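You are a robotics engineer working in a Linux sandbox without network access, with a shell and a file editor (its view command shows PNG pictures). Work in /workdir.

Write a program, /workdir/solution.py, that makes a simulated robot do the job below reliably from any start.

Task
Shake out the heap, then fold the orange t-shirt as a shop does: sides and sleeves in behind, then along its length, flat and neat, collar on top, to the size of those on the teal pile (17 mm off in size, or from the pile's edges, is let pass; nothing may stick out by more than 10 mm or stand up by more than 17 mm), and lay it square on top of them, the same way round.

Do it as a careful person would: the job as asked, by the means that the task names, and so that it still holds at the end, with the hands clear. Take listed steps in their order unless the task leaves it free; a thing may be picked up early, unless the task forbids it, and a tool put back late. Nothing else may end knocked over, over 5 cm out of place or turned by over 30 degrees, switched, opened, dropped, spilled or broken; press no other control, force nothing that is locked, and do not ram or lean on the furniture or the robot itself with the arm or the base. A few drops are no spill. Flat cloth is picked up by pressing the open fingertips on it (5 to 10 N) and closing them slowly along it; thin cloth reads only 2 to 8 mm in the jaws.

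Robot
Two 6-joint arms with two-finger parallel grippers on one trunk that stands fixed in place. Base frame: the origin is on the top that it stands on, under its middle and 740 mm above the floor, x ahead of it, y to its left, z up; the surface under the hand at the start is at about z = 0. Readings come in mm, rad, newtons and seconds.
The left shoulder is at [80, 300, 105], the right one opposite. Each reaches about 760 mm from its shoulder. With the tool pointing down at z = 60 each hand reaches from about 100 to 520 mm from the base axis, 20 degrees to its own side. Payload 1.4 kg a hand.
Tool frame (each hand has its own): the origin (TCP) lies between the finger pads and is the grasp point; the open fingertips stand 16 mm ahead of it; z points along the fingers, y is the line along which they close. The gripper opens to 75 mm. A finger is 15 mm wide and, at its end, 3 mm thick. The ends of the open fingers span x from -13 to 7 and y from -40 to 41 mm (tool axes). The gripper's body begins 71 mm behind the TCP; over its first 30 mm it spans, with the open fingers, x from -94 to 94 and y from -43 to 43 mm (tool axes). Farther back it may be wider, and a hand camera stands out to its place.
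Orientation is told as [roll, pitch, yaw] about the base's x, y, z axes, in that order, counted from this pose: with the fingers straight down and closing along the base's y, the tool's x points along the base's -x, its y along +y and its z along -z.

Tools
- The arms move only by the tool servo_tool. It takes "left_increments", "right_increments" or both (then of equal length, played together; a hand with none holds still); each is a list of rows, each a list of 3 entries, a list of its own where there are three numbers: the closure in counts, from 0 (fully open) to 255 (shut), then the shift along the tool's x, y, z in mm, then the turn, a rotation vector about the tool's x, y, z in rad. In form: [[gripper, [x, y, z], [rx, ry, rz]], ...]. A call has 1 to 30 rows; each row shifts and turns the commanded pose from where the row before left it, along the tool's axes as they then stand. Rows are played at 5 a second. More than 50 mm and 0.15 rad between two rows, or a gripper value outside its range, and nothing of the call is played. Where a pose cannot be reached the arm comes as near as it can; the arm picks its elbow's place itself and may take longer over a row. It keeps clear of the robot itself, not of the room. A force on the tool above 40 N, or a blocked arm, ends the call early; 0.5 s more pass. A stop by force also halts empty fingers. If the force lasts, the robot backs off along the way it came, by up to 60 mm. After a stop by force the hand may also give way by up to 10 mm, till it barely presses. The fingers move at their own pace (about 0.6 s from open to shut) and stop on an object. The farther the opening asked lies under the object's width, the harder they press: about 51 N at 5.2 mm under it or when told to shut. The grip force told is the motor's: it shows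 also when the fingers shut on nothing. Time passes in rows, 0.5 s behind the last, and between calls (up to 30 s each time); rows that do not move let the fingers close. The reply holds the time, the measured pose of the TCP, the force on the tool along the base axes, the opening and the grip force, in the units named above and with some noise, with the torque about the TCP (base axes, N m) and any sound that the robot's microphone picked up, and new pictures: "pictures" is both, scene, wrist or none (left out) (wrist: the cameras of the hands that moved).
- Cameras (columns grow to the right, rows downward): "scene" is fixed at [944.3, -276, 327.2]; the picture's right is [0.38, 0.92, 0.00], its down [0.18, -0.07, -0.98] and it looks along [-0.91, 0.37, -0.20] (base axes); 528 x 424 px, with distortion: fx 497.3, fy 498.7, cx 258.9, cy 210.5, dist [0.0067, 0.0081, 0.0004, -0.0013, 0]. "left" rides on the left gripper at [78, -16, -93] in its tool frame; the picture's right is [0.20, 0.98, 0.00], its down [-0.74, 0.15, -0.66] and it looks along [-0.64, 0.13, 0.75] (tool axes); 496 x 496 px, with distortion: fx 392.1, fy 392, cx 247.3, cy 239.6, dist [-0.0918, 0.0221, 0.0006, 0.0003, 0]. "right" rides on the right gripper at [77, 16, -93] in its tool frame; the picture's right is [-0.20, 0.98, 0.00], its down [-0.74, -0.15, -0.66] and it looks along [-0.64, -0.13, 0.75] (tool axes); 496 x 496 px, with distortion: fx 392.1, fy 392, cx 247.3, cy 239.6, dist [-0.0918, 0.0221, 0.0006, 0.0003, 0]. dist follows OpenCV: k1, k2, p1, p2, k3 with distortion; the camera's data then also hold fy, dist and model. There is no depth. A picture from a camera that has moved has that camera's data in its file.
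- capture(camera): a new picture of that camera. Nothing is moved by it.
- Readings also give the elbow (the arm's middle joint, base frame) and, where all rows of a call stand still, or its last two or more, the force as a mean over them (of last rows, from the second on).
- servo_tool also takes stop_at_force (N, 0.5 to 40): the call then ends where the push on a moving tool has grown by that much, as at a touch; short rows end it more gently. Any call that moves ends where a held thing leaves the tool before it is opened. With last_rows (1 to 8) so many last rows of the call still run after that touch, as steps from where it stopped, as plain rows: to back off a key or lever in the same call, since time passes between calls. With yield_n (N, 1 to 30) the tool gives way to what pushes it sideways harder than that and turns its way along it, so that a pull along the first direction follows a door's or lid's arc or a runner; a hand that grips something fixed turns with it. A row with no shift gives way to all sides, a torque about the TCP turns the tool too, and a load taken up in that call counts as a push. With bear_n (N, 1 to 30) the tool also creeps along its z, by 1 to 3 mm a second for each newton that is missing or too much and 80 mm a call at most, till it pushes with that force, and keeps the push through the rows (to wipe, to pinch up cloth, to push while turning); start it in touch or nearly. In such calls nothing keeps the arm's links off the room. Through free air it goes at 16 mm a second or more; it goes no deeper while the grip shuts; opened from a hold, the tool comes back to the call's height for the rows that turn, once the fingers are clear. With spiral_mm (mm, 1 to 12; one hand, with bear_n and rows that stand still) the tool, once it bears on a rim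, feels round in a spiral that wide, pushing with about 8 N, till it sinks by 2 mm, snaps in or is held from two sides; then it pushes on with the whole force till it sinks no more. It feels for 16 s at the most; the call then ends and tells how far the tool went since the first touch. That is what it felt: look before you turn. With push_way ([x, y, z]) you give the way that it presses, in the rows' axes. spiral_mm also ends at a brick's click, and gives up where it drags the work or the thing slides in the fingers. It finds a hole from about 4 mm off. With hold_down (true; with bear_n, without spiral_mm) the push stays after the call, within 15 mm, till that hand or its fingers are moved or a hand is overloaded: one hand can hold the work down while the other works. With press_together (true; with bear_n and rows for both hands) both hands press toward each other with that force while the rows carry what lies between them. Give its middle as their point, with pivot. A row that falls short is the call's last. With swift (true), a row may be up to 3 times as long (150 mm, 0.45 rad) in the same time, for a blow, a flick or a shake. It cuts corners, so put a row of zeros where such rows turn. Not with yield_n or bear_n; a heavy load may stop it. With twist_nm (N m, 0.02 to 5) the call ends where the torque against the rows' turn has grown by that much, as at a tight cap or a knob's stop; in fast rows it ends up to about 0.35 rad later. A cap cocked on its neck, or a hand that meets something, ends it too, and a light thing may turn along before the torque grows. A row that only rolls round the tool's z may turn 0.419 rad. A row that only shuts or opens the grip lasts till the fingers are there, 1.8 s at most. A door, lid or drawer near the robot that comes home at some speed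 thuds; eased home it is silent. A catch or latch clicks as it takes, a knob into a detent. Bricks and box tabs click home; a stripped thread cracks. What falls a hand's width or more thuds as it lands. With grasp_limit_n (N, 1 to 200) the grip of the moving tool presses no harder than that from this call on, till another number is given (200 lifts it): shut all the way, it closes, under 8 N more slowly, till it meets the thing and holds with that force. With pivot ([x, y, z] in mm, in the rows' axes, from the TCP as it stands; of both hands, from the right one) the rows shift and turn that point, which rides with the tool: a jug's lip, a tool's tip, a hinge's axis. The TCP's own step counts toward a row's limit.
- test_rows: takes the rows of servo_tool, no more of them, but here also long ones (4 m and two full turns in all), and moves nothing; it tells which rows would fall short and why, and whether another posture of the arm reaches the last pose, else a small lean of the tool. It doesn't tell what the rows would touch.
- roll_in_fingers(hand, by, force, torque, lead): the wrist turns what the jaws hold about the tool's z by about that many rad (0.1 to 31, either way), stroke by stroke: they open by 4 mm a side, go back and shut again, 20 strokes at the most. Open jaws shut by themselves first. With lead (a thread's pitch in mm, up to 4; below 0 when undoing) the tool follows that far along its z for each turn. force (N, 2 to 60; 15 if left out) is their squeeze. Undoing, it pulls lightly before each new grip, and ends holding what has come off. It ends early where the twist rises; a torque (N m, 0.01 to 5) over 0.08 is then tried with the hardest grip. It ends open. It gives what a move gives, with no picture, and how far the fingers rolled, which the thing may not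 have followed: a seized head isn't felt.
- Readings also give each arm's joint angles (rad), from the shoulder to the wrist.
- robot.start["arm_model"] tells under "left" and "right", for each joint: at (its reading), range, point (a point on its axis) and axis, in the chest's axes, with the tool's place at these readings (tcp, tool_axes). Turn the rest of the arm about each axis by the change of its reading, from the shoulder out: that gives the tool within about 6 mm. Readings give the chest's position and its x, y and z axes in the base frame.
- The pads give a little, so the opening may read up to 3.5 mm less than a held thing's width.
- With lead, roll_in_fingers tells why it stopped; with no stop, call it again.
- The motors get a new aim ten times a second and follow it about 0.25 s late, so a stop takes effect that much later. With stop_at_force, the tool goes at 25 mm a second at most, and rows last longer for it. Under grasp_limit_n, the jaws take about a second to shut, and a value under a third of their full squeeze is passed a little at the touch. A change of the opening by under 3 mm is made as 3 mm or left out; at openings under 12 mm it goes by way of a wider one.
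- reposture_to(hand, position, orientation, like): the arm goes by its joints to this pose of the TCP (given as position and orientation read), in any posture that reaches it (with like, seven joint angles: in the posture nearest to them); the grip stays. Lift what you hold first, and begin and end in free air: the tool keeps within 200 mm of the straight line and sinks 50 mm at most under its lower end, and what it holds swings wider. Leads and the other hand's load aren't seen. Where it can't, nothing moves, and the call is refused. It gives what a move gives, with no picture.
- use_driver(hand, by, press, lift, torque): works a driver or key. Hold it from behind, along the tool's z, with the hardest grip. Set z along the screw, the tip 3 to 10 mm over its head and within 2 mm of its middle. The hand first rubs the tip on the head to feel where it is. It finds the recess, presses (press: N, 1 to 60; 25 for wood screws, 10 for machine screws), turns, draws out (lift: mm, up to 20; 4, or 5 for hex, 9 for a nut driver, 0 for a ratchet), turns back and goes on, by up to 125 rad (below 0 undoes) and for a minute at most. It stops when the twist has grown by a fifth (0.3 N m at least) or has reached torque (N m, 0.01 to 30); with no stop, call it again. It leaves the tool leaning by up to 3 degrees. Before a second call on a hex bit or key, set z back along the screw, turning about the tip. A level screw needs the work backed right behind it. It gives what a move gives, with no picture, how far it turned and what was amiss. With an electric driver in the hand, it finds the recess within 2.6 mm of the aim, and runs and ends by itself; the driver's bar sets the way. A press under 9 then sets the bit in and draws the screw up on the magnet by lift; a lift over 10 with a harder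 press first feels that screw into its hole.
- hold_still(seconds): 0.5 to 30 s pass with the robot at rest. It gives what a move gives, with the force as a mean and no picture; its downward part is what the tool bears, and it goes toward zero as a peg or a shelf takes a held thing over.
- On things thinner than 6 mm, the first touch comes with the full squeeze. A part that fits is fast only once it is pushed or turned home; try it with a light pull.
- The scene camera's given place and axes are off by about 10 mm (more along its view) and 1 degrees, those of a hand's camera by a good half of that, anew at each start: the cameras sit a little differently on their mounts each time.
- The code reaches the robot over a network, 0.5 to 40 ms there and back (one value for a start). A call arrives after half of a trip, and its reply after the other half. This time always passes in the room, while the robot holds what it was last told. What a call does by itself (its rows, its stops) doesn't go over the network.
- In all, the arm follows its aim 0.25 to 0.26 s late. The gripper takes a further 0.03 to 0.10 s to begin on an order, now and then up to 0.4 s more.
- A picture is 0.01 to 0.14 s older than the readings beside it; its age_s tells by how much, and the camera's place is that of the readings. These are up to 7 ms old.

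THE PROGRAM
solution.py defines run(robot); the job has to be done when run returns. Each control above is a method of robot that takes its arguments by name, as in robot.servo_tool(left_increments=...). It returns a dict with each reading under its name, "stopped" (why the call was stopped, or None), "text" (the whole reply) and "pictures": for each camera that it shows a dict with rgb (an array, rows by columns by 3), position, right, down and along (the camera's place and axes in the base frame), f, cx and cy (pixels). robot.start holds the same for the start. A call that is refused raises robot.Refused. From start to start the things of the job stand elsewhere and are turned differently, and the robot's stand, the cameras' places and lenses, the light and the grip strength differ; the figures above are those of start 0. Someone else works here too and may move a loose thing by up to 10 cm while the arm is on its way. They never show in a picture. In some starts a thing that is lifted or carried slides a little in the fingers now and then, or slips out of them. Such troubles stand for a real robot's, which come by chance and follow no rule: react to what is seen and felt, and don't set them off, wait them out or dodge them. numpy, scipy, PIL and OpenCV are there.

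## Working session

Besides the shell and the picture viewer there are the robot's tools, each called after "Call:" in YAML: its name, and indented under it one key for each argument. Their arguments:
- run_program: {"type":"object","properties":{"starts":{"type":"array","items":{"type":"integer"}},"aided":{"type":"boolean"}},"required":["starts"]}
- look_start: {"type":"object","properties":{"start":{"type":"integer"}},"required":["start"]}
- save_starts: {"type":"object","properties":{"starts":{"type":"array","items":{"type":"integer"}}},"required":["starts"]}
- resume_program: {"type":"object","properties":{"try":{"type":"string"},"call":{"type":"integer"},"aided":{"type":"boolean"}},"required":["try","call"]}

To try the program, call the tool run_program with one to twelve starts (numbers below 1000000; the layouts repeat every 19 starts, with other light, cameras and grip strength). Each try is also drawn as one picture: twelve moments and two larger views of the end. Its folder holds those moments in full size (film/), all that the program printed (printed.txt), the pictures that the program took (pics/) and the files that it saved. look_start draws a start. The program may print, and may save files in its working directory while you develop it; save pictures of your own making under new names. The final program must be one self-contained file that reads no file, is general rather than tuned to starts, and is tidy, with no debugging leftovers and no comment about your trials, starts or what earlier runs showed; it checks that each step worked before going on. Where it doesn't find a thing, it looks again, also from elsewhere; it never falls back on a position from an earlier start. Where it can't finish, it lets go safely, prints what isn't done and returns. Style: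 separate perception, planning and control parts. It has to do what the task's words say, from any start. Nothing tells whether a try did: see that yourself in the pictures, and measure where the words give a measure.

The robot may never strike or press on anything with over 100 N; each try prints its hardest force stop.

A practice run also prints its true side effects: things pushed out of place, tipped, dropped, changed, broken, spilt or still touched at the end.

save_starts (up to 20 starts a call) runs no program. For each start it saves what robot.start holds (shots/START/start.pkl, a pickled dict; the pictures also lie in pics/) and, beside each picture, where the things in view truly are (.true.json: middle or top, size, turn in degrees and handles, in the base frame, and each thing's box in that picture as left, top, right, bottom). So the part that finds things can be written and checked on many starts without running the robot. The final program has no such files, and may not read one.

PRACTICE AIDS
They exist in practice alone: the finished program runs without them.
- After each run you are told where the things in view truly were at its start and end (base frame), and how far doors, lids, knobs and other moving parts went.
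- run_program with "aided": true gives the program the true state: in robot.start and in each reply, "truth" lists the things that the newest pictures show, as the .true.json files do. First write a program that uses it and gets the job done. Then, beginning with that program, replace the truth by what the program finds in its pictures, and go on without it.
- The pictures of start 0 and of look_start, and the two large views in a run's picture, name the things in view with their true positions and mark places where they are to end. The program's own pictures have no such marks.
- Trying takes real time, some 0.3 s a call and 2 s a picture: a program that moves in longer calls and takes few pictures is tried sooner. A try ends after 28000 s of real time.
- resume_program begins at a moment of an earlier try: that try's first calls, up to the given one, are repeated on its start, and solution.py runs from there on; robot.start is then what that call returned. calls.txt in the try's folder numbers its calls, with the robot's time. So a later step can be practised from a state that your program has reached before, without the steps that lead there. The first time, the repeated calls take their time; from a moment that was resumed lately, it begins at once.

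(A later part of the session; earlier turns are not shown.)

```bash
cd /workdir; wc -l src/*.py dev/prim*.py; cat src/a_head.py src/b2_plan.py
```

```text
   155 src/a_head.py
   193 src/b2_plan.py
   288 src/b_percept.py
   162 src/c_control.py
    40 src/d_survey.py
    63 src/x_dev.py
    63 dev/prim.py
    93 dev/prim10.py
    49 dev/prim11.py
    21 dev/prim12.py
    76 dev/prim2.py
    58 dev/prim3.py
    28 dev/prim4.py
    19 dev/prim5.py
    80 dev/prim6.py
   109 dev/prim7.py
    68 dev/prim8.py
    78 dev/prim9.py
  1643 total
"""Fold the orange t-shirt as a shop does and lay it on the teal pile."""
import itertools
from dataclasses import dataclass

import cv2
import numpy as np
from scipy.spatial.transform import Rotation

HANDS = ("left", "right")
UP = np.array([0.0, 0.0, 1.0])
TOOL_DOWN = np.diag([-1.0, 1.0, -1.0])
TIP = np.array([0.0, 0.0, 16.0])        # the point between the fingertips, tool axes
FULL_OPEN = 75.0


class Trouble(Exception):
    """A step that could not be done."""


# ---------------------------------------------------------------- geometry

def cross(a, b):
    return np.stack([a[..., 1] * b[..., 2] - a[..., 2] * b[..., 1],
                     a[..., 2] * b[..., 0] - a[..., 0] * b[..., 2],
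                     a[..., 0] * b[..., 1] - a[..., 1] * b[..., 0]], -1)


def turn(vector):
    """Rotation matrix of a rotation vector."""
    return cv2.Rodrigues(np.asarray(vector, float))[0]


def turn_between(first, second):
    """Rotation vector, in the outer frame, that takes one orientation to another."""
    return Rotation.from_matrix(second @ first.T).as_rotvec()


def unit(vector):
    return np.asarray(vector, float) / np.linalg.norm(vector)


def heading(angle):
    return np.array([np.cos(angle), np.sin(angle)])


def bearing(vector):
    return float(np.arctan2(vector[1], vector[0]))


def wrap(angle):
    return (angle + np.pi) % (2 * np.pi) - np.pi


def lifted(point, z):
    return np.array([point[0], point[1], z], float)


@dataclass
class Frame:
    """A frame on the table. For a shirt, u runs from the collar to the hem and v across."""
    origin: np.ndarray
    angle: float

    @property
    def axes(self):
        return np.array([heading(self.angle), heading(self.angle + np.pi / 2)])

    def world(self, uv):
        return np.asarray(uv, float) @ self.axes + self.origin

    def local(self, xy):
        return (np.asarray(xy, float)[..., :2] - self.origin) @ self.axes.T


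def nearest_edge(points, polygon):
    """For each point: distance outside the nearest edge's line, its normal, and the plain distance."""
    along = np.roll(polygon, -1, 0) - polygon
    offset = points[:, None] - polygon
    share = np.clip((offset * along).sum(2) / (along * along).sum(1), 0, 1)
    offset = offset - share[..., None] * along
    distance = np.linalg.norm(offset, axis=2)
    row, edge = np.arange(len(points)), distance.argmin(1)
    normal = np.c_[along[edge, 1], -along[edge, 0]]
    normal /= np.linalg.norm(normal, axis=1)[:, None]
    return (offset[row, edge] * normal).sum(1), normal, distance[row, edge]


class Arm:
    """Kinematics of one arm, as its motors read it and as it truly stands.

    The errors are: joint offsets (6), the camera's shift and turn on its mount (6),
    the foot's shift (3) and tilt (2), and the gains of the first four joints (4).
    """
    JOINTS = [0, 1, 3, 4, 5, 6]
    SPREAD = np.r_[0.015, 0.015, 0.02, 0.05, 0.04, 0.06, 4, 4, 7, [0.012] * 3, [25] * 3, [0.005] * 2, [0.005] * 4]
    FLEX = np.array([0, 0.0010, 0.0025, 0.0035, 0.005, 0.007])     # rad for each N m of weight
    MASSES = np.array([1.2, 1.0, 1.3])
    STIFFNESS = np.array([80.0, 80, 80, 10, 10, 10])               # N m for each rad

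    def __init__(self, model, chest):
        self.home = np.array(model["at"])[self.JOINTS]
        self.limits = np.array(model["range"])[self.JOINTS]
        self.limits[1, 0] = -0.7            # the elbow stays off what is behind the robot
        self.points = np.array(model["point"])[self.JOINTS] + chest
        self.axes = np.array([unit(model["axis"][j]) for j in self.JOINTS])
        self.tcp = np.array(model["tcp"]) + chest
        self.tool = Rotation.from_matrix(np.array(model["tool_axes"]).T).as_matrix()
        self.foot = self.points[0, :2]
        self.errors = np.zeros(len(self.SPREAD))

    def chain(self, q):
        """TCP, tool axes, joint points and joint axes by the motors' readings."""
        rotation, shift, points, axes = np.eye(3), np.zeros(3), [], []
        for point, axis, angle in zip(self.points, self.axes, q - self.home):
            points.append(rotation @ point + shift)
            axes.append(rotation @ axis)
            rotation = rotation @ turn(axis * angle)
            shift = points[-1] - rotation @ point
        return rotation @ self.tcp + shift, rotation @ self.tool, np.array(points), np.array(axes)

    def posture(self, q, chain=None):
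        """All that the errors' effect depends on at these readings."""
        tcp, _, points, axes = chain or self.chain(q)
        centres = np.array([points[1] + points[2], points[2] + points[3], points[4] + tcp]) / 2
        borne = np.arange(6)[:, None] <= np.array([1, 2, 5])
        lever = (cross(centres - points[:, None], -0.0098 * UP) * axes[:, None]).sum(2)
        return q, points, axes, (lever * borne) @ self.MASSES

    def correction(self, posture, errors=None):
        """Rotation and shift that take the hand from where it is read to where it is."""
        errors = self.errors if errors is None else errors
        q, points, axes, torque = posture
        slip = errors[:6] + self.FLEX * torque + np.r_[errors[17:21], 0, 0] * (q - self.home)
        rotation = turn([errors[15], errors[16], 0])
        shift = points[0] - rotation @ points[0] + errors[12:15]
        for point, axis, angle in zip(points, axes, slip):
            fixed = rotation @ point + shift
            rotation = rotation @ turn(axis * angle)
            shift = fixed - rotation @ point
        return rotation, shift

    def true_pose(self, q):
        """Where the fingertips are, and the tool's axes."""
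        tcp, tool, _, _ = chain = self.chain(q)
        rotation, shift = self.correction(self.posture(q, chain))
        return rotation @ (tcp + tool @ TIP) + shift, rotation @ tool

    def pressing(self, q, newtons):
        """Readings to ask for so that the soft joints, held at q, push the fingertips down with this force."""
        tcp, tool, points, axes = self.chain(q)
        return q + cross(axes, tcp + tool @ TIP - points) @ (-newtons * UP) / 1000 / self.STIFFNESS

    def seed(self, tip, roll):
        """Readings from which the solver finds the usual posture for this place."""
        return np.array([bearing(tip[:2] - self.foot) * self.axes[0, 2], 0.3, 1.7, 0.9, 1.57, np.clip(roll, -3, 3)])


# ---------------------------------------------------------------- planning: postures

TOOL_X, TOOL_Y, TOOL_Z = np.eye(3)


@dataclass
class Goal:
    """A place for the fingertips, and wishes: (tool axis, way it should point, weight in mm per rad)."""
    tip: np.ndarray
    wishes: list
    opening: float = 0.0
    firm: tuple = (5.0, 5.0, 5.0)


class Body:
    """An arm at given readings as a set of balls, with how the joints move them."""
    HAND = np.array([[-44, 0, -140], [-44, 0, -90], [-60, 22, -85], [-60, -22, -85], [-20, 0, -35],
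                     [30, 0, -110], [78, 0, -93], [0, 0, 5]], float)
    RADII = np.array([45, 45, 65, 54, 36, 36, 40, 50, 40, 40, 40, 45, 45, 45, 45, 35, 35, 22, 15, 30, 12.0])
    MOVED = np.arange(6) < np.array([0, 0, 0, 1, 2, 2, 2, 2, 3, 3, 3, 3, 4] + [6] * 8)[:, None]
    BASE, WRIST = slice(0, 7), slice(12, None)

    def __init__(self, arm, q):
        tcp, tool, points, axes = chain = arm.chain(q)
        rotation, shift = arm.correction(arm.posture(q, chain))
        self.tip, self.tool = rotation @ (tcp + tool @ TIP) + shift, rotation @ tool
        foot, forearm = lifted(arm.foot, 0), points[3] - points[2]
        share = np.array([[0.25], [0.5], [0.75], [1.0]])
        self.balls = np.vstack([foot + [[0, -70, 0], [0, 70, 0], [0, 0, 35]], points[1],
                                points[1] + share * (points[2] - points[1]),
                                points[2] + share * forearm + (1 - share) * 55 * unit(cross(forearm, axes[2])),
                                points[4], tcp + self.HAND @ tool.T])
        self.heights = self.balls @ rotation[2] + shift[2]
        self.motion = cross(axes, self.balls[:, None] - points) * self.MOVED[..., None]
        self.tip_motion, self.axes = cross(axes, self.tip - points), axes


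class Postures:
    """Finds joint readings that meet goals and keep clear of the robot, the table and the pile."""
    POLE = np.array([[14 - 0.084 * z, 0, z, 30] for z in range(0, 560, 40)])
    ARM_GAP, BODY_GAP, TABLE_GAP, JOINT_GAP = 38.0, 18.0, 6.0, 0.1

    def __init__(self, arms):
        self.arms, self.obstacles = arms, np.zeros((0, 4))

    def terms(self, q, bodies, goals):
        """Weighted misfits and their slopes by both arms' joints; the hard ones and the soft ones."""
        hard, soft = [], []

        def add(kind, misfit, weight, **slopes_by_hand):
            slope = np.zeros((len(misfit), 12))
            for name, block in slopes_by_hand.items():
                slope[:, 6 * HANDS.index(name):][:, :6] = block
            kind.append(weight * np.c_[misfit, slope])

        def too_near(first, radii, second, gap):
            offset = first[:, None] - second[:, :3]
            distance = np.linalg.norm(offset, axis=2)
            short = distance - radii[:, None] - second[:, 3] - gap
            i, j = np.nonzero(short < 0)
            return i, j, short[i, j], (offset[i, j] / distance[i, j, None])[:, None]

        for hand, goal in goals.items():
            body, limits = bodies[hand], self.arms[hand].limits
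            add(hard, body.tip - goal.tip, np.c_[list(goal.firm)], **{hand: body.tip_motion.T})
            for axis, way, weight in goal.wishes:
                now = body.tool @ axis
                add(soft, now - way, weight, **{hand: cross(body.axes, now).T})
            over = q[hand] - np.clip(q[hand], limits[:, 0] + self.JOINT_GAP, limits[:, 1] - self.JOINT_GAP)
            add(hard, over, 1500, **{hand: np.diag(over != 0)})
            balls, radii, motion = (part[Body.WRIST] for part in (body.balls, Body.RADII, body.motion))
            i, j, short, way = too_near(balls, radii, np.c_[body.balls, Body.RADII][Body.BASE], self.BODY_GAP)
            add(hard, short, 3, **{hand: ((motion[i] - body.motion[j]) * way).sum(2)})
            i, _, short, way = too_near(body.balls[4:], Body.RADII[4:], self.POLE, self.BODY_GAP)
            add(hard, short, 3, **{hand: (body.motion[4:][i] * way).sum(2)})
            i, _, short, way = too_near(balls[:-1], radii[:-1], self.obstacles, self.TABLE_GAP)
            add(hard, short, 3, **{hand: (motion[i] * way).sum(2)})
            short = (body.heights - Body.RADII)[Body.WRIST][:-1] - self.TABLE_GAP
            add(hard, short[short < 0], 3, **{hand: motion[:-1][short < 0, :, 2]})
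        if len(bodies) == 2:
            left, right = bodies["left"], bodies["right"]
            i, j, short, way = too_near(left.balls, Body.RADII, np.c_[right.balls, Body.RADII], self.ARM_GAP)
            add(hard, short, 3, left=(left.motion[i] * way).sum(2), right=-(right.motion[j] * way).sum(2))
        return np.vstack(hard), np.vstack([np.zeros((0, 13))] + soft)

    def solve(self, goals, start, rounds=25, stay=6.0):
        """Readings near the start that meet the goals, how far they miss (about mm), and the wishes' cost.

        Hands that have a start but no goal stand still and are kept clear of.
        """
        q = {hand: np.array(angles, float) for hand, angles in start.items()}
        free = np.repeat([hand in goals for hand in HANDS], 6)
        bodies = {hand: Body(self.arms[hand], q[hand]) for hand in q}
        best, damping = None, 400.0
        for _ in range(rounds):
            hard, soft = self.terms(q, bodies, goals)
            drift = stay * np.concatenate([q[hand] - start[hand] for hand in HANDS if hand in goals])
            cost = hard[:, 0] @ hard[:, 0] + soft[:, 0] @ soft[:, 0] + drift @ drift
            if best is None or cost < best[0]:
                settled = best is not None and best[0] - cost < 0.01 * cost + 0.02
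                best, damping = (cost, q, hard, soft, drift), damping / 3
                if settled:
                    break
            else:
                damping = damping * 6 + 300
            _, q, hard, soft, drift = best
            terms = np.vstack([hard, soft])
            slope = terms[:, 1:][:, free]
            change = np.zeros(12)
            change[free] = -np.linalg.solve(slope.T @ slope + (damping + stay ** 2) * np.eye(free.sum()),
                                            slope.T @ terms[:, 0] + stay * drift)
            change *= min(1.0, 0.35 / max(np.abs(change).max(), 1e-9))
            q = {hand: angles + change[6 * HANDS.index(hand):][:6] for hand, angles in q.items()}
            bodies = {hand: Body(self.arms[hand], q[hand]) if hand in goals else bodies[hand] for hand in q}
        _, q, hard, soft, _ = best
        return q, np.linalg.norm(hard[:, 0]) / 3, np.linalg.norm(soft[:, 0])

    def follow(self, courses, start):
        """Paths along the hands' lists of goals, with the worst miss and the worst cost on the way."""
        paths, q, miss, cost = {hand: [] for hand in courses}, start, 0.0, 0.0
        for goals in zip(*courses.values()):
            q, this_miss, this_cost = self.solve(dict(zip(courses, goals)), q)
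            miss, cost = max(miss, this_miss), max(cost, this_cost)
            for hand, goal in zip(courses, goals):
                paths[hand].append((q[hand], goal.opening))
        return paths, miss, cost

    def transit(self, ends, start, lowest):
        """Paths through free air to the end readings: evenly by the joints, bent round what is in the way."""
        paths, miss, q = {hand: [] for hand in ends}, 0.0, dict(start)
        count = int(max(np.abs(ends[hand] - start[hand]).max() for hand in ends) / 0.25) + 1
        for left in range(count, 1, -1):
            q.update({hand: q[hand] + (ends[hand] - q[hand]) / left for hand in ends})
            tips = {hand: self.arms[hand].true_pose(q[hand])[0] for hand in ends}
            goals = {hand: Goal(lifted(tip, max(tip[2], lowest)), [], firm=(0.1, 0.1, 5.0 * (tip[2] < lowest) + 0.1))
                     for hand, tip in tips.items()}
            q, this_miss, _ = self.solve(goals, q, stay=40.0)
            miss = max(miss, this_miss)
            for hand in ends:
                paths[hand].append(q[hand])
        return {hand: paths[hand] + [ends[hand]] for hand in ends}, miss


@dataclass
class Grip:
    """A pinch at an edge: where the inner finger lands, and which way from it the outer one does."""
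    point: np.ndarray
    outward: np.ndarray
    opening: float = 36.0
    z: float = 2.0

    def middle(self, share_open=1.0):
        return lifted(self.point + self.outward * self.opening * share_open / 2, self.z)


@dataclass
class Waypoint:
    """Where held cloth is to be, how far it has swung about the vertical, and how the fingers should point."""
    tip: np.ndarray
    swing: float = 0.0
    pointing: tuple = (0.0, 0.0, -1.0)


def carrying(tool, line, course):
    """Goals that take cloth along a course. The line of its fold, as it lay when gripped, stays level."""
    held = tool.T @ lifted(line, 0)
    return [Goal(w.tip, [(held, lifted(heading(bearing(line) + w.swing), 0), 40), (TOOL_Z, unit(w.pointing), 10)])
            for w in course]


def plan_grips(postures, grips, line, courses, others):
    """The best readings for these grips, from which the courses can be followed; None if there are none."""
    best = np.inf, None
    for signs in itertools.product((1, -1), repeat=len(grips)):
        goals, q = {}, dict(others)
        for (hand, grip), sign in zip(grips.items(), signs):
            arm, across = postures.arms[hand], sign * grip.outward
            roll = wrap(bearing(across) - np.pi / 2 - bearing(grip.point - arm.foot)) * arm.axes[5, 2]
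            goals[hand] = Goal(grip.middle(0.5), [(TOOL_Y, lifted(across, 0), 150), (TOOL_Z, -UP, 20)])
            q[hand] = arm.seed(grip.point, roll)
        if any(abs(q[hand][5]) > 2.5 for hand in grips):
            continue
        q, miss, cost = postures.solve(goals, q, stay=1.0)
        tools = {hand: postures.arms[hand].true_pose(q[hand])[1] for hand in grips}
        total = 10 * miss + cost + 300 * max(abs(tool[2, 1]) for tool in tools.values())
        if total < min(best[0], 200):
            _, miss, cost = postures.follow({hand: carrying(tools[hand], line, courses[hand]) for hand in grips}, q)
            total += 10 * miss + cost
            if total < best[0]:
                best = total, {hand: q[hand] for hand in grips}
    return best
```

```bash
cd /workdir; cat src/b_percept.py src/c_control.py
```

```text
# ---------------------------------------------------------------- perception

# Half of the garment's pattern in its own frame, from the hem's corner to the back of the neck.
PATTERN = np.array([[434.5, 166.5], [168, 166.5], [186, 204], [97, 261], [84, 252],
                    [33, 162], [-5, 67.5], [-16.5, 54.5], [-5.5, 33]])
OUTLINE = np.vstack([PATTERN, [[0, 0]], PATTERN[::-1] * [1, -1]])
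CLOTH_Z = 3.0
SEEN_TIPS = np.array([[3.5, -40.5, 18.0], [3.5, 40.5, 18.0]])    # the open tips' corners, tool axes
HIDDEN, TABLE, ORANGE, TEAL = range(4)


def grown(mask, pixels):
    return cv2.dilate(mask.astype(np.uint8), np.ones((2 * pixels + 1,) * 2, np.uint8)) > 0


def cleaned(mask, pixels):
    return cv2.morphologyEx(mask.astype(np.uint8), cv2.MORPH_OPEN, np.ones((pixels, pixels), np.uint8)) > 0


def classify(rgb):
    """Label each pixel by its colour; the robot's dark parts hide what lies behind them."""
    image = cv2.GaussianBlur(rgb.astype(np.float32), (0, 0), 0.8)
    red, green, blue = np.moveaxis(image, 2, 0)
    total = image.sum(2) + 15
    orange = cleaned(((red - blue) / total > 0.24) & (red > 55), 3)
    teal = cleaned((np.minimum(green, blue + 6) - red) / total > 0.12, 3)
    dark = cleaned((image.max(2) < 75) & ~orange & ~teal, 5)
    labels = np.full(red.shape, TABLE, np.uint8)
    labels[dark] = HIDDEN
    labels[teal] = TEAL
    labels[orange] = ORANGE
    return labels


class View:
    """One picture, and the way between its pixels and the room."""

    def __init__(self, picture, arm=None, q=None):
        self.rgb, self.arm = picture["rgb"], arm
        self.lens = np.array([[picture["f"], 0, picture["cx"]], [0, picture["fy"], picture["cy"]], [0, 0, 1]])
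        self.distortion = np.array(picture["dist"], float)
        axes = np.c_[picture["right"], picture["down"], picture["along"]]
        self.given = np.array(picture["position"], float), Rotation.from_matrix(axes).as_matrix()
        self.posture = arm.posture(q) if arm else None
        self.labels = classify(self.rgb)

    def on_mount(self, errors):
        place, axes = self.given
        return place + axes @ errors[6:9], axes @ turn(errors[9:12])

    def camera(self, errors=None):
        """The camera's place and axes, with the arm's errors taken out."""
        if self.arm is None:
            return self.given
        errors = self.arm.errors if errors is None else errors
        rotation, shift = self.arm.correction(self.posture, errors)
        place, axes = self.on_mount(errors)
        return rotation @ place + shift, rotation @ axes

    def rays(self, pixels):
        flat = cv2.undistortPoints(np.float64(pixels).reshape(-1, 1, 2), self.lens, self.distortion)
        return np.c_[flat.reshape(-1, 2), np.ones(len(pixels))]

    def ground(self, pixels, z):
        place, axes = self.camera()
        rays = self.rays(pixels) @ axes.T
        return place[:2] + rays[:, :2] * (z - place[2]) / np.minimum(rays[:, 2:], -0.02)

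    def pixels(self, points):
        """Where points of the room show; those out of the lens's field fall far outside."""
        place, axes = self.camera()
        local = (points - place) @ axes
        flat = local[..., :2] / np.maximum(local[..., 2:], 1.0)
        square = np.minimum((flat * flat).sum(-1, keepdims=True), 1.5)
        flat = flat * (1 + self.distortion[0] * square + self.distortion[1] * square * square)
        flat[local[..., 2] < 1] = -9
        return np.float32(np.clip(flat, -9, 9) * self.lens[[0, 1], [0, 1]] + self.lens[:2, 2])

    def sample(self, image, points, smooth=False):
        return cv2.remap(image, self.pixels(points), None, cv2.INTER_LINEAR if smooth else cv2.INTER_NEAREST)

    def hide_links(self, joints, radius=60.0):
        """Blank what a chain of links may cover, but for cloth that plainly shows there."""
        place, axes = self.camera()
        points = np.vstack([np.linspace(a, b, 12) for a, b in zip(joints, joints[1:])])
        cover = np.zeros_like(self.labels)
        for pixel, depth in zip(self.pixels(points), (points - place) @ axes[:, 2]):
            if depth > 40:
                cv2.circle(cover, (int(pixel[0]), int(pixel[1])), int(self.lens[0, 0] * radius / depth), 1, -1)
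        self.labels[(cover > 0) & (self.labels == TABLE)] = HIDDEN

    def outline(self, label, step=4, beside=(TABLE,)):
        """Pixels on the edge of a thing, where only the given things lie beside it."""
        unsure = grown(~np.isin(self.labels, (label, *beside)), 6)
        unsure[:3] = unsure[-3:] = unsure[:, :3] = unsure[:, -3:] = True
        contours, _ = cv2.findContours(np.uint8(self.labels == label), cv2.RETR_EXTERNAL, cv2.CHAIN_APPROX_NONE)
        pixels = np.vstack([np.zeros((0, 2), int)] + [c[::step, 0] for c in contours if cv2.contourArea(c) > 600])
        return pixels[~unsure[pixels[:, 1], pixels[:, 0]]]


def find_fingers(views):
    """The open gripper's mask in a hand's pictures: it is dark in all of them. Also its two tips."""
    bright = np.percentile([cv2.GaussianBlur(v.rgb, (0, 0), 1).max(2) for v in views], 85, axis=0)
    count, parts, stats, _ = cv2.connectedComponentsWithStats(np.uint8(bright < 0.6 * np.median(bright[:130])))
    low = stats[:, cv2.CC_STAT_TOP] + stats[:, cv2.CC_STAT_HEIGHT] > 0.85 * len(bright)
    mask = np.isin(parts, [k for k in range(1, count) if low[k] and stats[k, cv2.CC_STAT_AREA] > 3000])
    tips = []
    for first, last in ((60, 250), (280, 440)):
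        rows, columns = np.nonzero(mask[:, first:last])
        if len(rows) == 0:
            return mask, None
        tips.append([first + columns[rows <= rows.min() + 3].mean(), rows.min()])
    return mask, np.array(tips)


class TopView:
    """The table seen from above, put together from several views for a plane at height z."""

    def __init__(self, views, frame, u_range, v_range, z, cell=2.0):
        self.frame, self.cell = frame, cell
        self.u, self.v = np.arange(*u_range, cell), np.arange(*v_range, cell)
        self.uv = np.stack(np.meshgrid(self.u, self.v, indexing="ij"), -1)
        points = np.dstack([frame.world(self.uv), np.full(self.uv.shape[:2], z)])
        votes = np.zeros((4, *self.uv.shape[:2]))
        colour = np.zeros(points.shape)
        for view in views:
            labels = view.sample(view.labels, points)
            ray = points - view.camera()[0]
            weight = (labels != HIDDEN) * (ray[..., 2] ** 2 / (ray * ray).sum(2)) ** 8
            colour += weight[..., None] * view.sample(view.rgb, points, smooth=True)
            for label in (TABLE, ORANGE, TEAL):
                votes[label] += weight * (labels == label)
        self.labels = votes.argmax(0)
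        self.rgb = np.uint8(colour / np.maximum(votes.sum(0), 1e-30)[..., None])

    def blob(self, label):
        """Mask of the largest patch of a thing, its holes filled."""
        contours, _ = cv2.findContours(np.uint8(cleaned(self.labels == label, 3)),
                                       cv2.RETR_EXTERNAL, cv2.CHAIN_APPROX_NONE)
        mask = np.zeros(self.labels.shape, np.uint8)
        if contours:
            cv2.drawContours(mask, [max(contours, key=cv2.contourArea)], -1, 1, -1)
        return mask > 0


def whole_table(views, z):
    return TopView(views, Frame(np.zeros(2), 0.0), (-50, 900), (-850, 850), z, cell=5.0)


def match_pattern(top):
    """The frame in which the flat shirt's pattern best covers the orange, and the share that agrees."""
    blob = top.blob(ORANGE)
    if blob.sum() * top.cell ** 2 < 20000:
        return None, 0.0
    score = np.float32(blob) - np.float32((top.labels != HIDDEN) & ~blob)
    half = int(330 / top.cell)
    score = np.pad(score, half)
    middle, best = np.array([210.0, 0.0]), (-np.inf, None)
    for angle in np.radians(np.arange(-180, 180, 4)):
        shape = np.zeros((2 * half + 1,) * 2, np.float32)
        corners = Frame(np.zeros(2), angle).world(OUTLINE - middle) / top.cell + half
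        cv2.fillPoly(shape, [np.int32(np.round(corners[:, ::-1]))], 1.0)
        _, value, _, (column, row) = cv2.minMaxLoc(cv2.matchTemplate(score, shape, cv2.TM_CCORR))
        if value > best[0]:
            centre = top.frame.world(top.uv[row, column])
            best = value, Frame(centre - middle[0] * heading(angle), angle)
    return best[1], best[0] / blob.sum()


def slopes(function, values, indices=None):
    """Jacobian by small steps."""
    base = function(values)
    result = np.zeros((len(base), len(values)))
    for k in range(len(values)) if indices is None else indices:
        result[:, k] = (function(values + 1e-5 * (np.arange(len(values)) == k)) - base) / 1e-5
    return base, result


def calibrate(arms, views, tips, shirt):
    """Fit both arms' errors and the shirt's frame so that all views show the flat shirt's pattern.

    The fingertips in the pictures tie each camera to its hand, and the hands are true at their
    start pose. Returns the shirt's frame and the median misfit in mm.
    """
    size = len(Arm.SPREAD)
    spread = np.r_[Arm.SPREAD, Arm.SPREAD, 100, 100, 1]
    state = np.r_[arms["left"].errors, arms["right"].errors, shirt.origin, shirt.angle]
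    span = {hand: slice(k * size, (k + 1) * size) for k, hand in enumerate(HANDS)}
    edges = [(hand, view, view.outline(ORANGE)) for hand in HANDS for view in views if view.arm is arms[hand]]
    edges = [(hand, view, view.rays(pixels)) for hand, view, pixels in edges if len(pixels) > 10]
    misfit = [np.array([np.inf])]
    for round_ in range(14 if edges else 0):
        normal, gradient = np.diag(spread ** -2.0), np.r_[state[:-3], 0, 0, 0] / spread ** 2
        shirt, misfit = Frame(state[-3:-1], state[-1]), []

        def add(hand, residual, by_errors, weight=1.0, by_shirt=0.0):
            jacobian = np.zeros((len(residual), len(state)))
            jacobian[:, span[hand]], jacobian[:, -3:] = by_errors, by_shirt
            normal[:] += (jacobian.T * weight) @ jacobian
            gradient[:] += jacobian.T @ (weight * residual)

        for hand, view, rays in edges:
            place, axes = view.camera(state[span[hand]])

            def twist(errors):
                moved, turned = view.camera(errors)
                return np.r_[(turned @ axes.T)[[2, 0, 1], [1, 2, 0]], moved]

            rays = rays @ axes.T
            depth = (CLOTH_Z - place[2]) / np.minimum(rays[:, 2], -0.05)
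            reach = rays * depth[:, None]
            uv = shirt.local(reach + place)
            residual, outward, distance = nearest_edge(uv, OUTLINE)
            across = outward @ shirt.axes
            pull = np.c_[across, -(across * rays[:, :2]).sum(1) / np.minimum(rays[:, 2], -0.05)]
            noise = np.hypot(0.7, depth / view.lens[0, 0] * np.linalg.norm(pull, axis=1))
            weight = min(1, 25 / len(rays)) / (noise ** 2 + (distance / max(1.5, 20 * 0.6 ** round_)) ** 2)
            add(hand, residual, np.c_[cross(reach, pull), pull] @ slopes(twist, state[span[hand]])[1], weight,
                np.c_[-across, outward[:, 0] * uv[:, 1] - outward[:, 1] * uv[:, 0]])
            misfit.append(distance)
        for hand, arm in arms.items():
            view = next(v for v in views if v.arm is arm)
            tcp, tool, _, _ = arm.chain(view.posture[0])

            def tip_misfit(errors):
                place, axes = view.on_mount(errors)
                local = (SEEN_TIPS @ tool.T + tcp - place) @ axes
                return (local / local[:, 2:] - view.rays(tips[hand]))[:, :2].ravel() * view.lens[0, 0] / 2

            def start_misfit(errors):
                rotation, shift = arm.correction(arm.posture(arm.home), errors)
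                return (rotation @ arm.tcp + shift - arm.tcp) / 2

            add(hand, *slopes(start_misfit, state[span[hand]]))
            if tips[hand] is not None:
                add(hand, *slopes(tip_misfit, state[span[hand]], range(6, 12)))
        state = state - np.linalg.solve(normal, gradient)
    for hand in HANDS:
        arms[hand].errors = state[span[hand]]
    return Frame(state[-3:-1], state[-1]), float(np.median(np.concatenate(misfit)))



def find_part(views, frame, anchor, radius, search, swing, z=CLOTH_Z, cell=2.0):
    """The frame in which the pattern round the anchor fits what shows near there, and the share that agrees."""
    around = Frame(frame.world(anchor), frame.angle)
    half, wide = int(radius / cell), int(search / cell)
    span = (-(half + wide) * cell, (half + wide + 0.5) * cell)
    top = TopView(views, around, span, span, z, cell)
    seen = np.float32(top.labels == ORANGE) - np.float32(np.isin(top.labels, (TABLE, TEAL)))
    offsets = top.uv[wide:-wide, wide:-wide]
    away = np.linalg.norm(top.uv[half:-half, half:-half], axis=2) / search
    best = -np.inf, frame, 0.0
    for angle in np.linspace(-swing, swing, 2 * int(swing / 0.04) + 1):
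        corners = Frame(np.zeros(2), angle).world(OUTLINE - anchor) / cell + half
        inside = np.zeros(offsets.shape[:2], np.uint8)
        cv2.fillPoly(inside, [np.int32(np.round(corners[:, ::-1] * 16))], 1, shift=4)
        depth = cell * (cv2.distanceTransform(inside, cv2.DIST_L2, 3) + cv2.distanceTransform(1 - inside, cv2.DIST_L2, 3))
        shape = np.float32((2.0 * inside - 1) * np.exp(-depth / 12) * (np.linalg.norm(offsets, axis=2) < radius))
        agree = cv2.matchTemplate(seen, shape, cv2.TM_CCORR)
        known = cv2.matchTemplate(np.abs(seen), np.abs(shape), cv2.TM_CCORR)
        score = (agree / np.abs(shape).sum() - 4 * (known - agree) / np.abs(shape).sum()
                 - 0.04 * away ** 2 - 0.02 * (angle / swing) ** 2)
        row, column = np.unravel_index(score.argmax(), score.shape)
        if score[row, column] > best[0]:
            turned = Frame(np.zeros(2), frame.angle + angle)
            place = around.world(top.uv[row + half, column + half]) - turned.world(anchor)
            best = score[row, column], Frame(place, turned.angle), agree[row, column] / np.abs(shape).sum()
    return best[1:]


def edge_points(views, z, label=ORANGE):
    """Where a thing's outline lies in the room, if it is at height z."""
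    outlines = [(view, view.outline(label, 3)) for view in views]
    return np.vstack([np.zeros((0, 2))] + [view.ground(pixels, z) for view, pixels in outlines if len(pixels)])


def refit(views, frame, keep):
    """Follow the shirt by that part of its pattern for whose points keep holds."""
    points = edge_points(views, CLOTH_Z)
    for scale in (20, 12, 8, 5, 3, 2, 2):
        uv = frame.local(points)
        residual, outward, distance = nearest_edge(uv, OUTLINE)
        weight = keep(uv) / (1 + (distance / scale) ** 2) ** 2
        slope = np.c_[outward, outward[:, 1] * uv[:, 0] - outward[:, 0] * uv[:, 1]]
        step = np.linalg.solve((slope.T * weight) @ slope + np.diag([1, 1, 1e4]), slope.T @ (weight * residual))
        frame = Frame(frame.world(step[:2]), frame.angle + step[2])
    return frame
# ---------------------------------------------------------------- control

def closure(opening):
    return int(np.clip(round(255 * (1 - opening / FULL_OPEN)), 0, 255))


class Driver:
    """Moves the arms along paths given in true coordinates, and keeps what they report.

    A path is a list of (joint readings, opening in mm), one for each row.
    """
    ROW_MM, ROW_RAD = 48.0, 0.145

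    def __init__(self, robot):
        self.robot, self.reply = robot, robot.start
        chest = np.array(self.reply["chest position"])
        self.arms = {hand: Arm(self.reply["arm_model"][hand], chest) for hand in HANDS}
        self.postures, self.aim, self.told = Postures(self.arms), {}, {}
        self.opening = {hand: FULL_OPEN for hand in HANDS}
        for hand in HANDS:
            self.take_up(hand)

    def joints(self, hand):
        return np.array(self.reply[hand + "_joint angles"])[Arm.JOINTS]

    def pose(self, hand):
        return self.arms[hand].true_pose(self.joints(hand))

    def aimed(self, hand):
        return self.arms[hand].true_pose(self.aim[hand])

    def width(self, hand):
        return self.reply[hand + "_gripper_width"]

    def take_up(self, hand):
        """Count the next rows from where the hand stands."""
        self.aim[hand] = self.joints(hand)
        self.told[hand] = self.arms[hand].chain(self.aim[hand])[:2]

    def rows_between(self, hand, first, second, pace=1.0):
        (p0, r0), (p1, r1) = (self.arms[hand].chain(q)[:2] for q in (first, second))
        return max(np.linalg.norm(p1 - p0) / self.ROW_MM, np.linalg.norm(turn_between(r0, r1)) / self.ROW_RAD) / pace

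    def play(self, paths, pictures="none", swift=False, **options):
        """Play the hands' paths together. Returns whether they were played to the end as asked."""
        count = max(len(path) for path in paths.values())
        paths = {hand: path + path[-1:] * (count - len(path)) for hand, path in paths.items()}
        last, steps = {hand: self.aim[hand] for hand in paths}, []
        for k in range(count):
            for parts in itertools.count(1):
                cuts = {hand: np.linspace(last[hand], path[k][0], parts + 1) for hand, path in paths.items()}
                if all(self.rows_between(hand, *pair, 3 if swift else 1) <= 1
                       for hand, cut in cuts.items() for pair in zip(cut, cut[1:])):
                    break
            steps += [{hand: (cuts[hand][part + 1], path[k][1]) for hand, path in paths.items()} for part in range(parts)]
            last = {hand: path[k][0] for hand, path in paths.items()}
        if swift:
            options["swift"] = True
        for first in range(0, len(steps), 30):
            rows = {hand + "_increments": [self.row(hand, *step[hand]) for step in steps[first:first + 30]]
                    for hand in paths}
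            self.reply = self.robot.servo_tool(pictures=pictures if first + 30 >= len(steps) else "none",
                                               **rows, **options)
            short = [hand for hand in paths if hand + " hand out of reach" in self.reply["text"]]
            if short or self.reply["stopped"]:
                for hand in paths if self.reply["stopped"] else short:
                    self.take_up(hand)
                return False
        return True

    def row(self, hand, q, opening):
        (p0, r0), (p1, r1) = self.told[hand], self.arms[hand].chain(q)[:2]
        self.told[hand], self.aim[hand], self.opening[hand] = (p1, r1), q, opening
        return [closure(opening), (r0.T @ (p1 - p0)).tolist(), (r0.T @ turn_between(r0, r1)).tolist()]

    def travel(self, ends, openings=None, lowest=75.0, pictures="none"):
        """Take empty hands through free air to these readings."""
        routes, _ = self.postures.transit(ends, self.aim, lowest)
        count = len(next(iter(routes.values())))
        paths, last = {hand: [] for hand in ends}, dict(self.aim)
        for k in range(count):
            rows = int(max(self.rows_between(hand, last[hand], routes[hand][k], 2) for hand in ends)) + 1
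            for hand in ends:
                opening = (openings or self.opening)[hand]
                paths[hand] += [(q, opening) for q in np.linspace(last[hand], routes[hand][k], rows + 1)[1:]]
                last[hand] = routes[hand][k]
        return self.play({hand: path + path[-1:] * (1 if pictures == "none" else 2) for hand, path in paths.items()},
                         pictures, swift=True)

    def follow(self, courses, pictures="none", **options):
        """Take the hands along lists of goals."""
        paths, miss, _ = self.postures.follow(courses, self.aim)
        return self.play(paths, pictures, **options) and miss < 8

    def straight(self, hand, tip, rows, opening=None):
        """Goals along a straight line, with the tool as it stands."""
        start, tool = self.aimed(hand)
        wishes = [(TOOL_Y, tool[:, 1], 100), (TOOL_Z, tool[:, 2], 30)]
        return [Goal(place, wishes, self.opening[hand] if opening is None else opening)
                for place in np.linspace(start, tip, rows + 1)[1:]]

    def still(self, hand, rows=1, opening=None):
        return [(self.aim[hand], self.opening[hand] if opening is None else opening)] * rows


class Eyes:
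    """Aims the hand cameras and takes views."""
    WRISTS = {1: (1.45, 1.2, 1.9), -1: (1.45, 1.94, -1.9)}     # rolled either way, the camera looks down
    FREE_RAY = np.array([0.0, -0.25, 1.0])                      # the middle of what the fingers leave free
    PARK = np.array([-0.45, -0.15, 1.6, 1.4, 1.57, 0.0])

    def __init__(self, driver):
        self.driver, self.mount, self.fingers = driver, {}, {}
        for hand in HANDS:
            place, axes = View(driver.reply["pictures"][hand]).given
            tcp, tool = driver.told[hand]
            self.mount[hand] = tool.T @ (place - tcp) - TIP, tool.T @ axes

    def posture_for(self, hand, target, roll, height=410.0):
        """Joint readings from which the hand's camera looks down on the target."""
        arm = self.driver.arms[hand]
        place, axes = self.mount[hand]

        def misfit(q):
            tip, tool = arm.true_pose(np.r_[q, self.WRISTS[roll]])
            eye, ray = tip + tool @ place, tool @ axes @ self.FREE_RAY
            hit = eye[:2] - ray[:2] * eye[2] / min(ray[2], -0.2)
            return np.r_[hit - target, 2 * (eye[2] - height), 3000 * min(0.0, q[1] + 0.42), 3000 * max(0.0, q[1] - 0.45)]

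        q = np.array([bearing(target - arm.foot) * arm.axes[0, 2] - 0.35 * roll, -0.2, 1.5])
        for _ in range(12):
            residual, jacobian = slopes(misfit, q)
            q = q - np.clip(np.linalg.lstsq(jacobian, residual, rcond=None)[0], -0.25, 0.25)
        return np.r_[q, self.WRISTS[roll]]

    def park(self, *hands):
        self.driver.travel({hand: self.PARK for hand in hands}, dict.fromkeys(hands, FULL_OPEN))

    def look_from(self, postures):
        """Move the given hands to these joint readings and take their cameras' views."""
        driver = self.driver
        if not driver.travel(postures, dict.fromkeys(postures, FULL_OPEN), pictures="wrist"):
            driver.play({hand: driver.still(hand, 2, FULL_OPEN) for hand in postures}, "wrist")
        return [self.view(hand) for hand in postures]

    def view(self, hand):
        driver = self.driver
        view = View(driver.reply["pictures"][hand], driver.arms[hand], driver.joints(hand))
        if hand in self.fingers:
            view.labels[self.fingers[hand]] = HIDDEN
        for other in HANDS:
            tcp, _, points, _ = driver.arms[other].chain(driver.joints(other))
            foot = lifted(points[0], 0)
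            view.hide_links([foot, *points[1:3]] if other == hand else [foot, *points[1:], tcp])
        return view

    def look_at(self, hand, target, roll=None, height=410.0):
        if roll is None:
            roll = 1 if self.driver.aim[hand][5] > 0 else -1
        return self.look_from({hand: self.posture_for(hand, np.asarray(target), roll, height)})[0]
```

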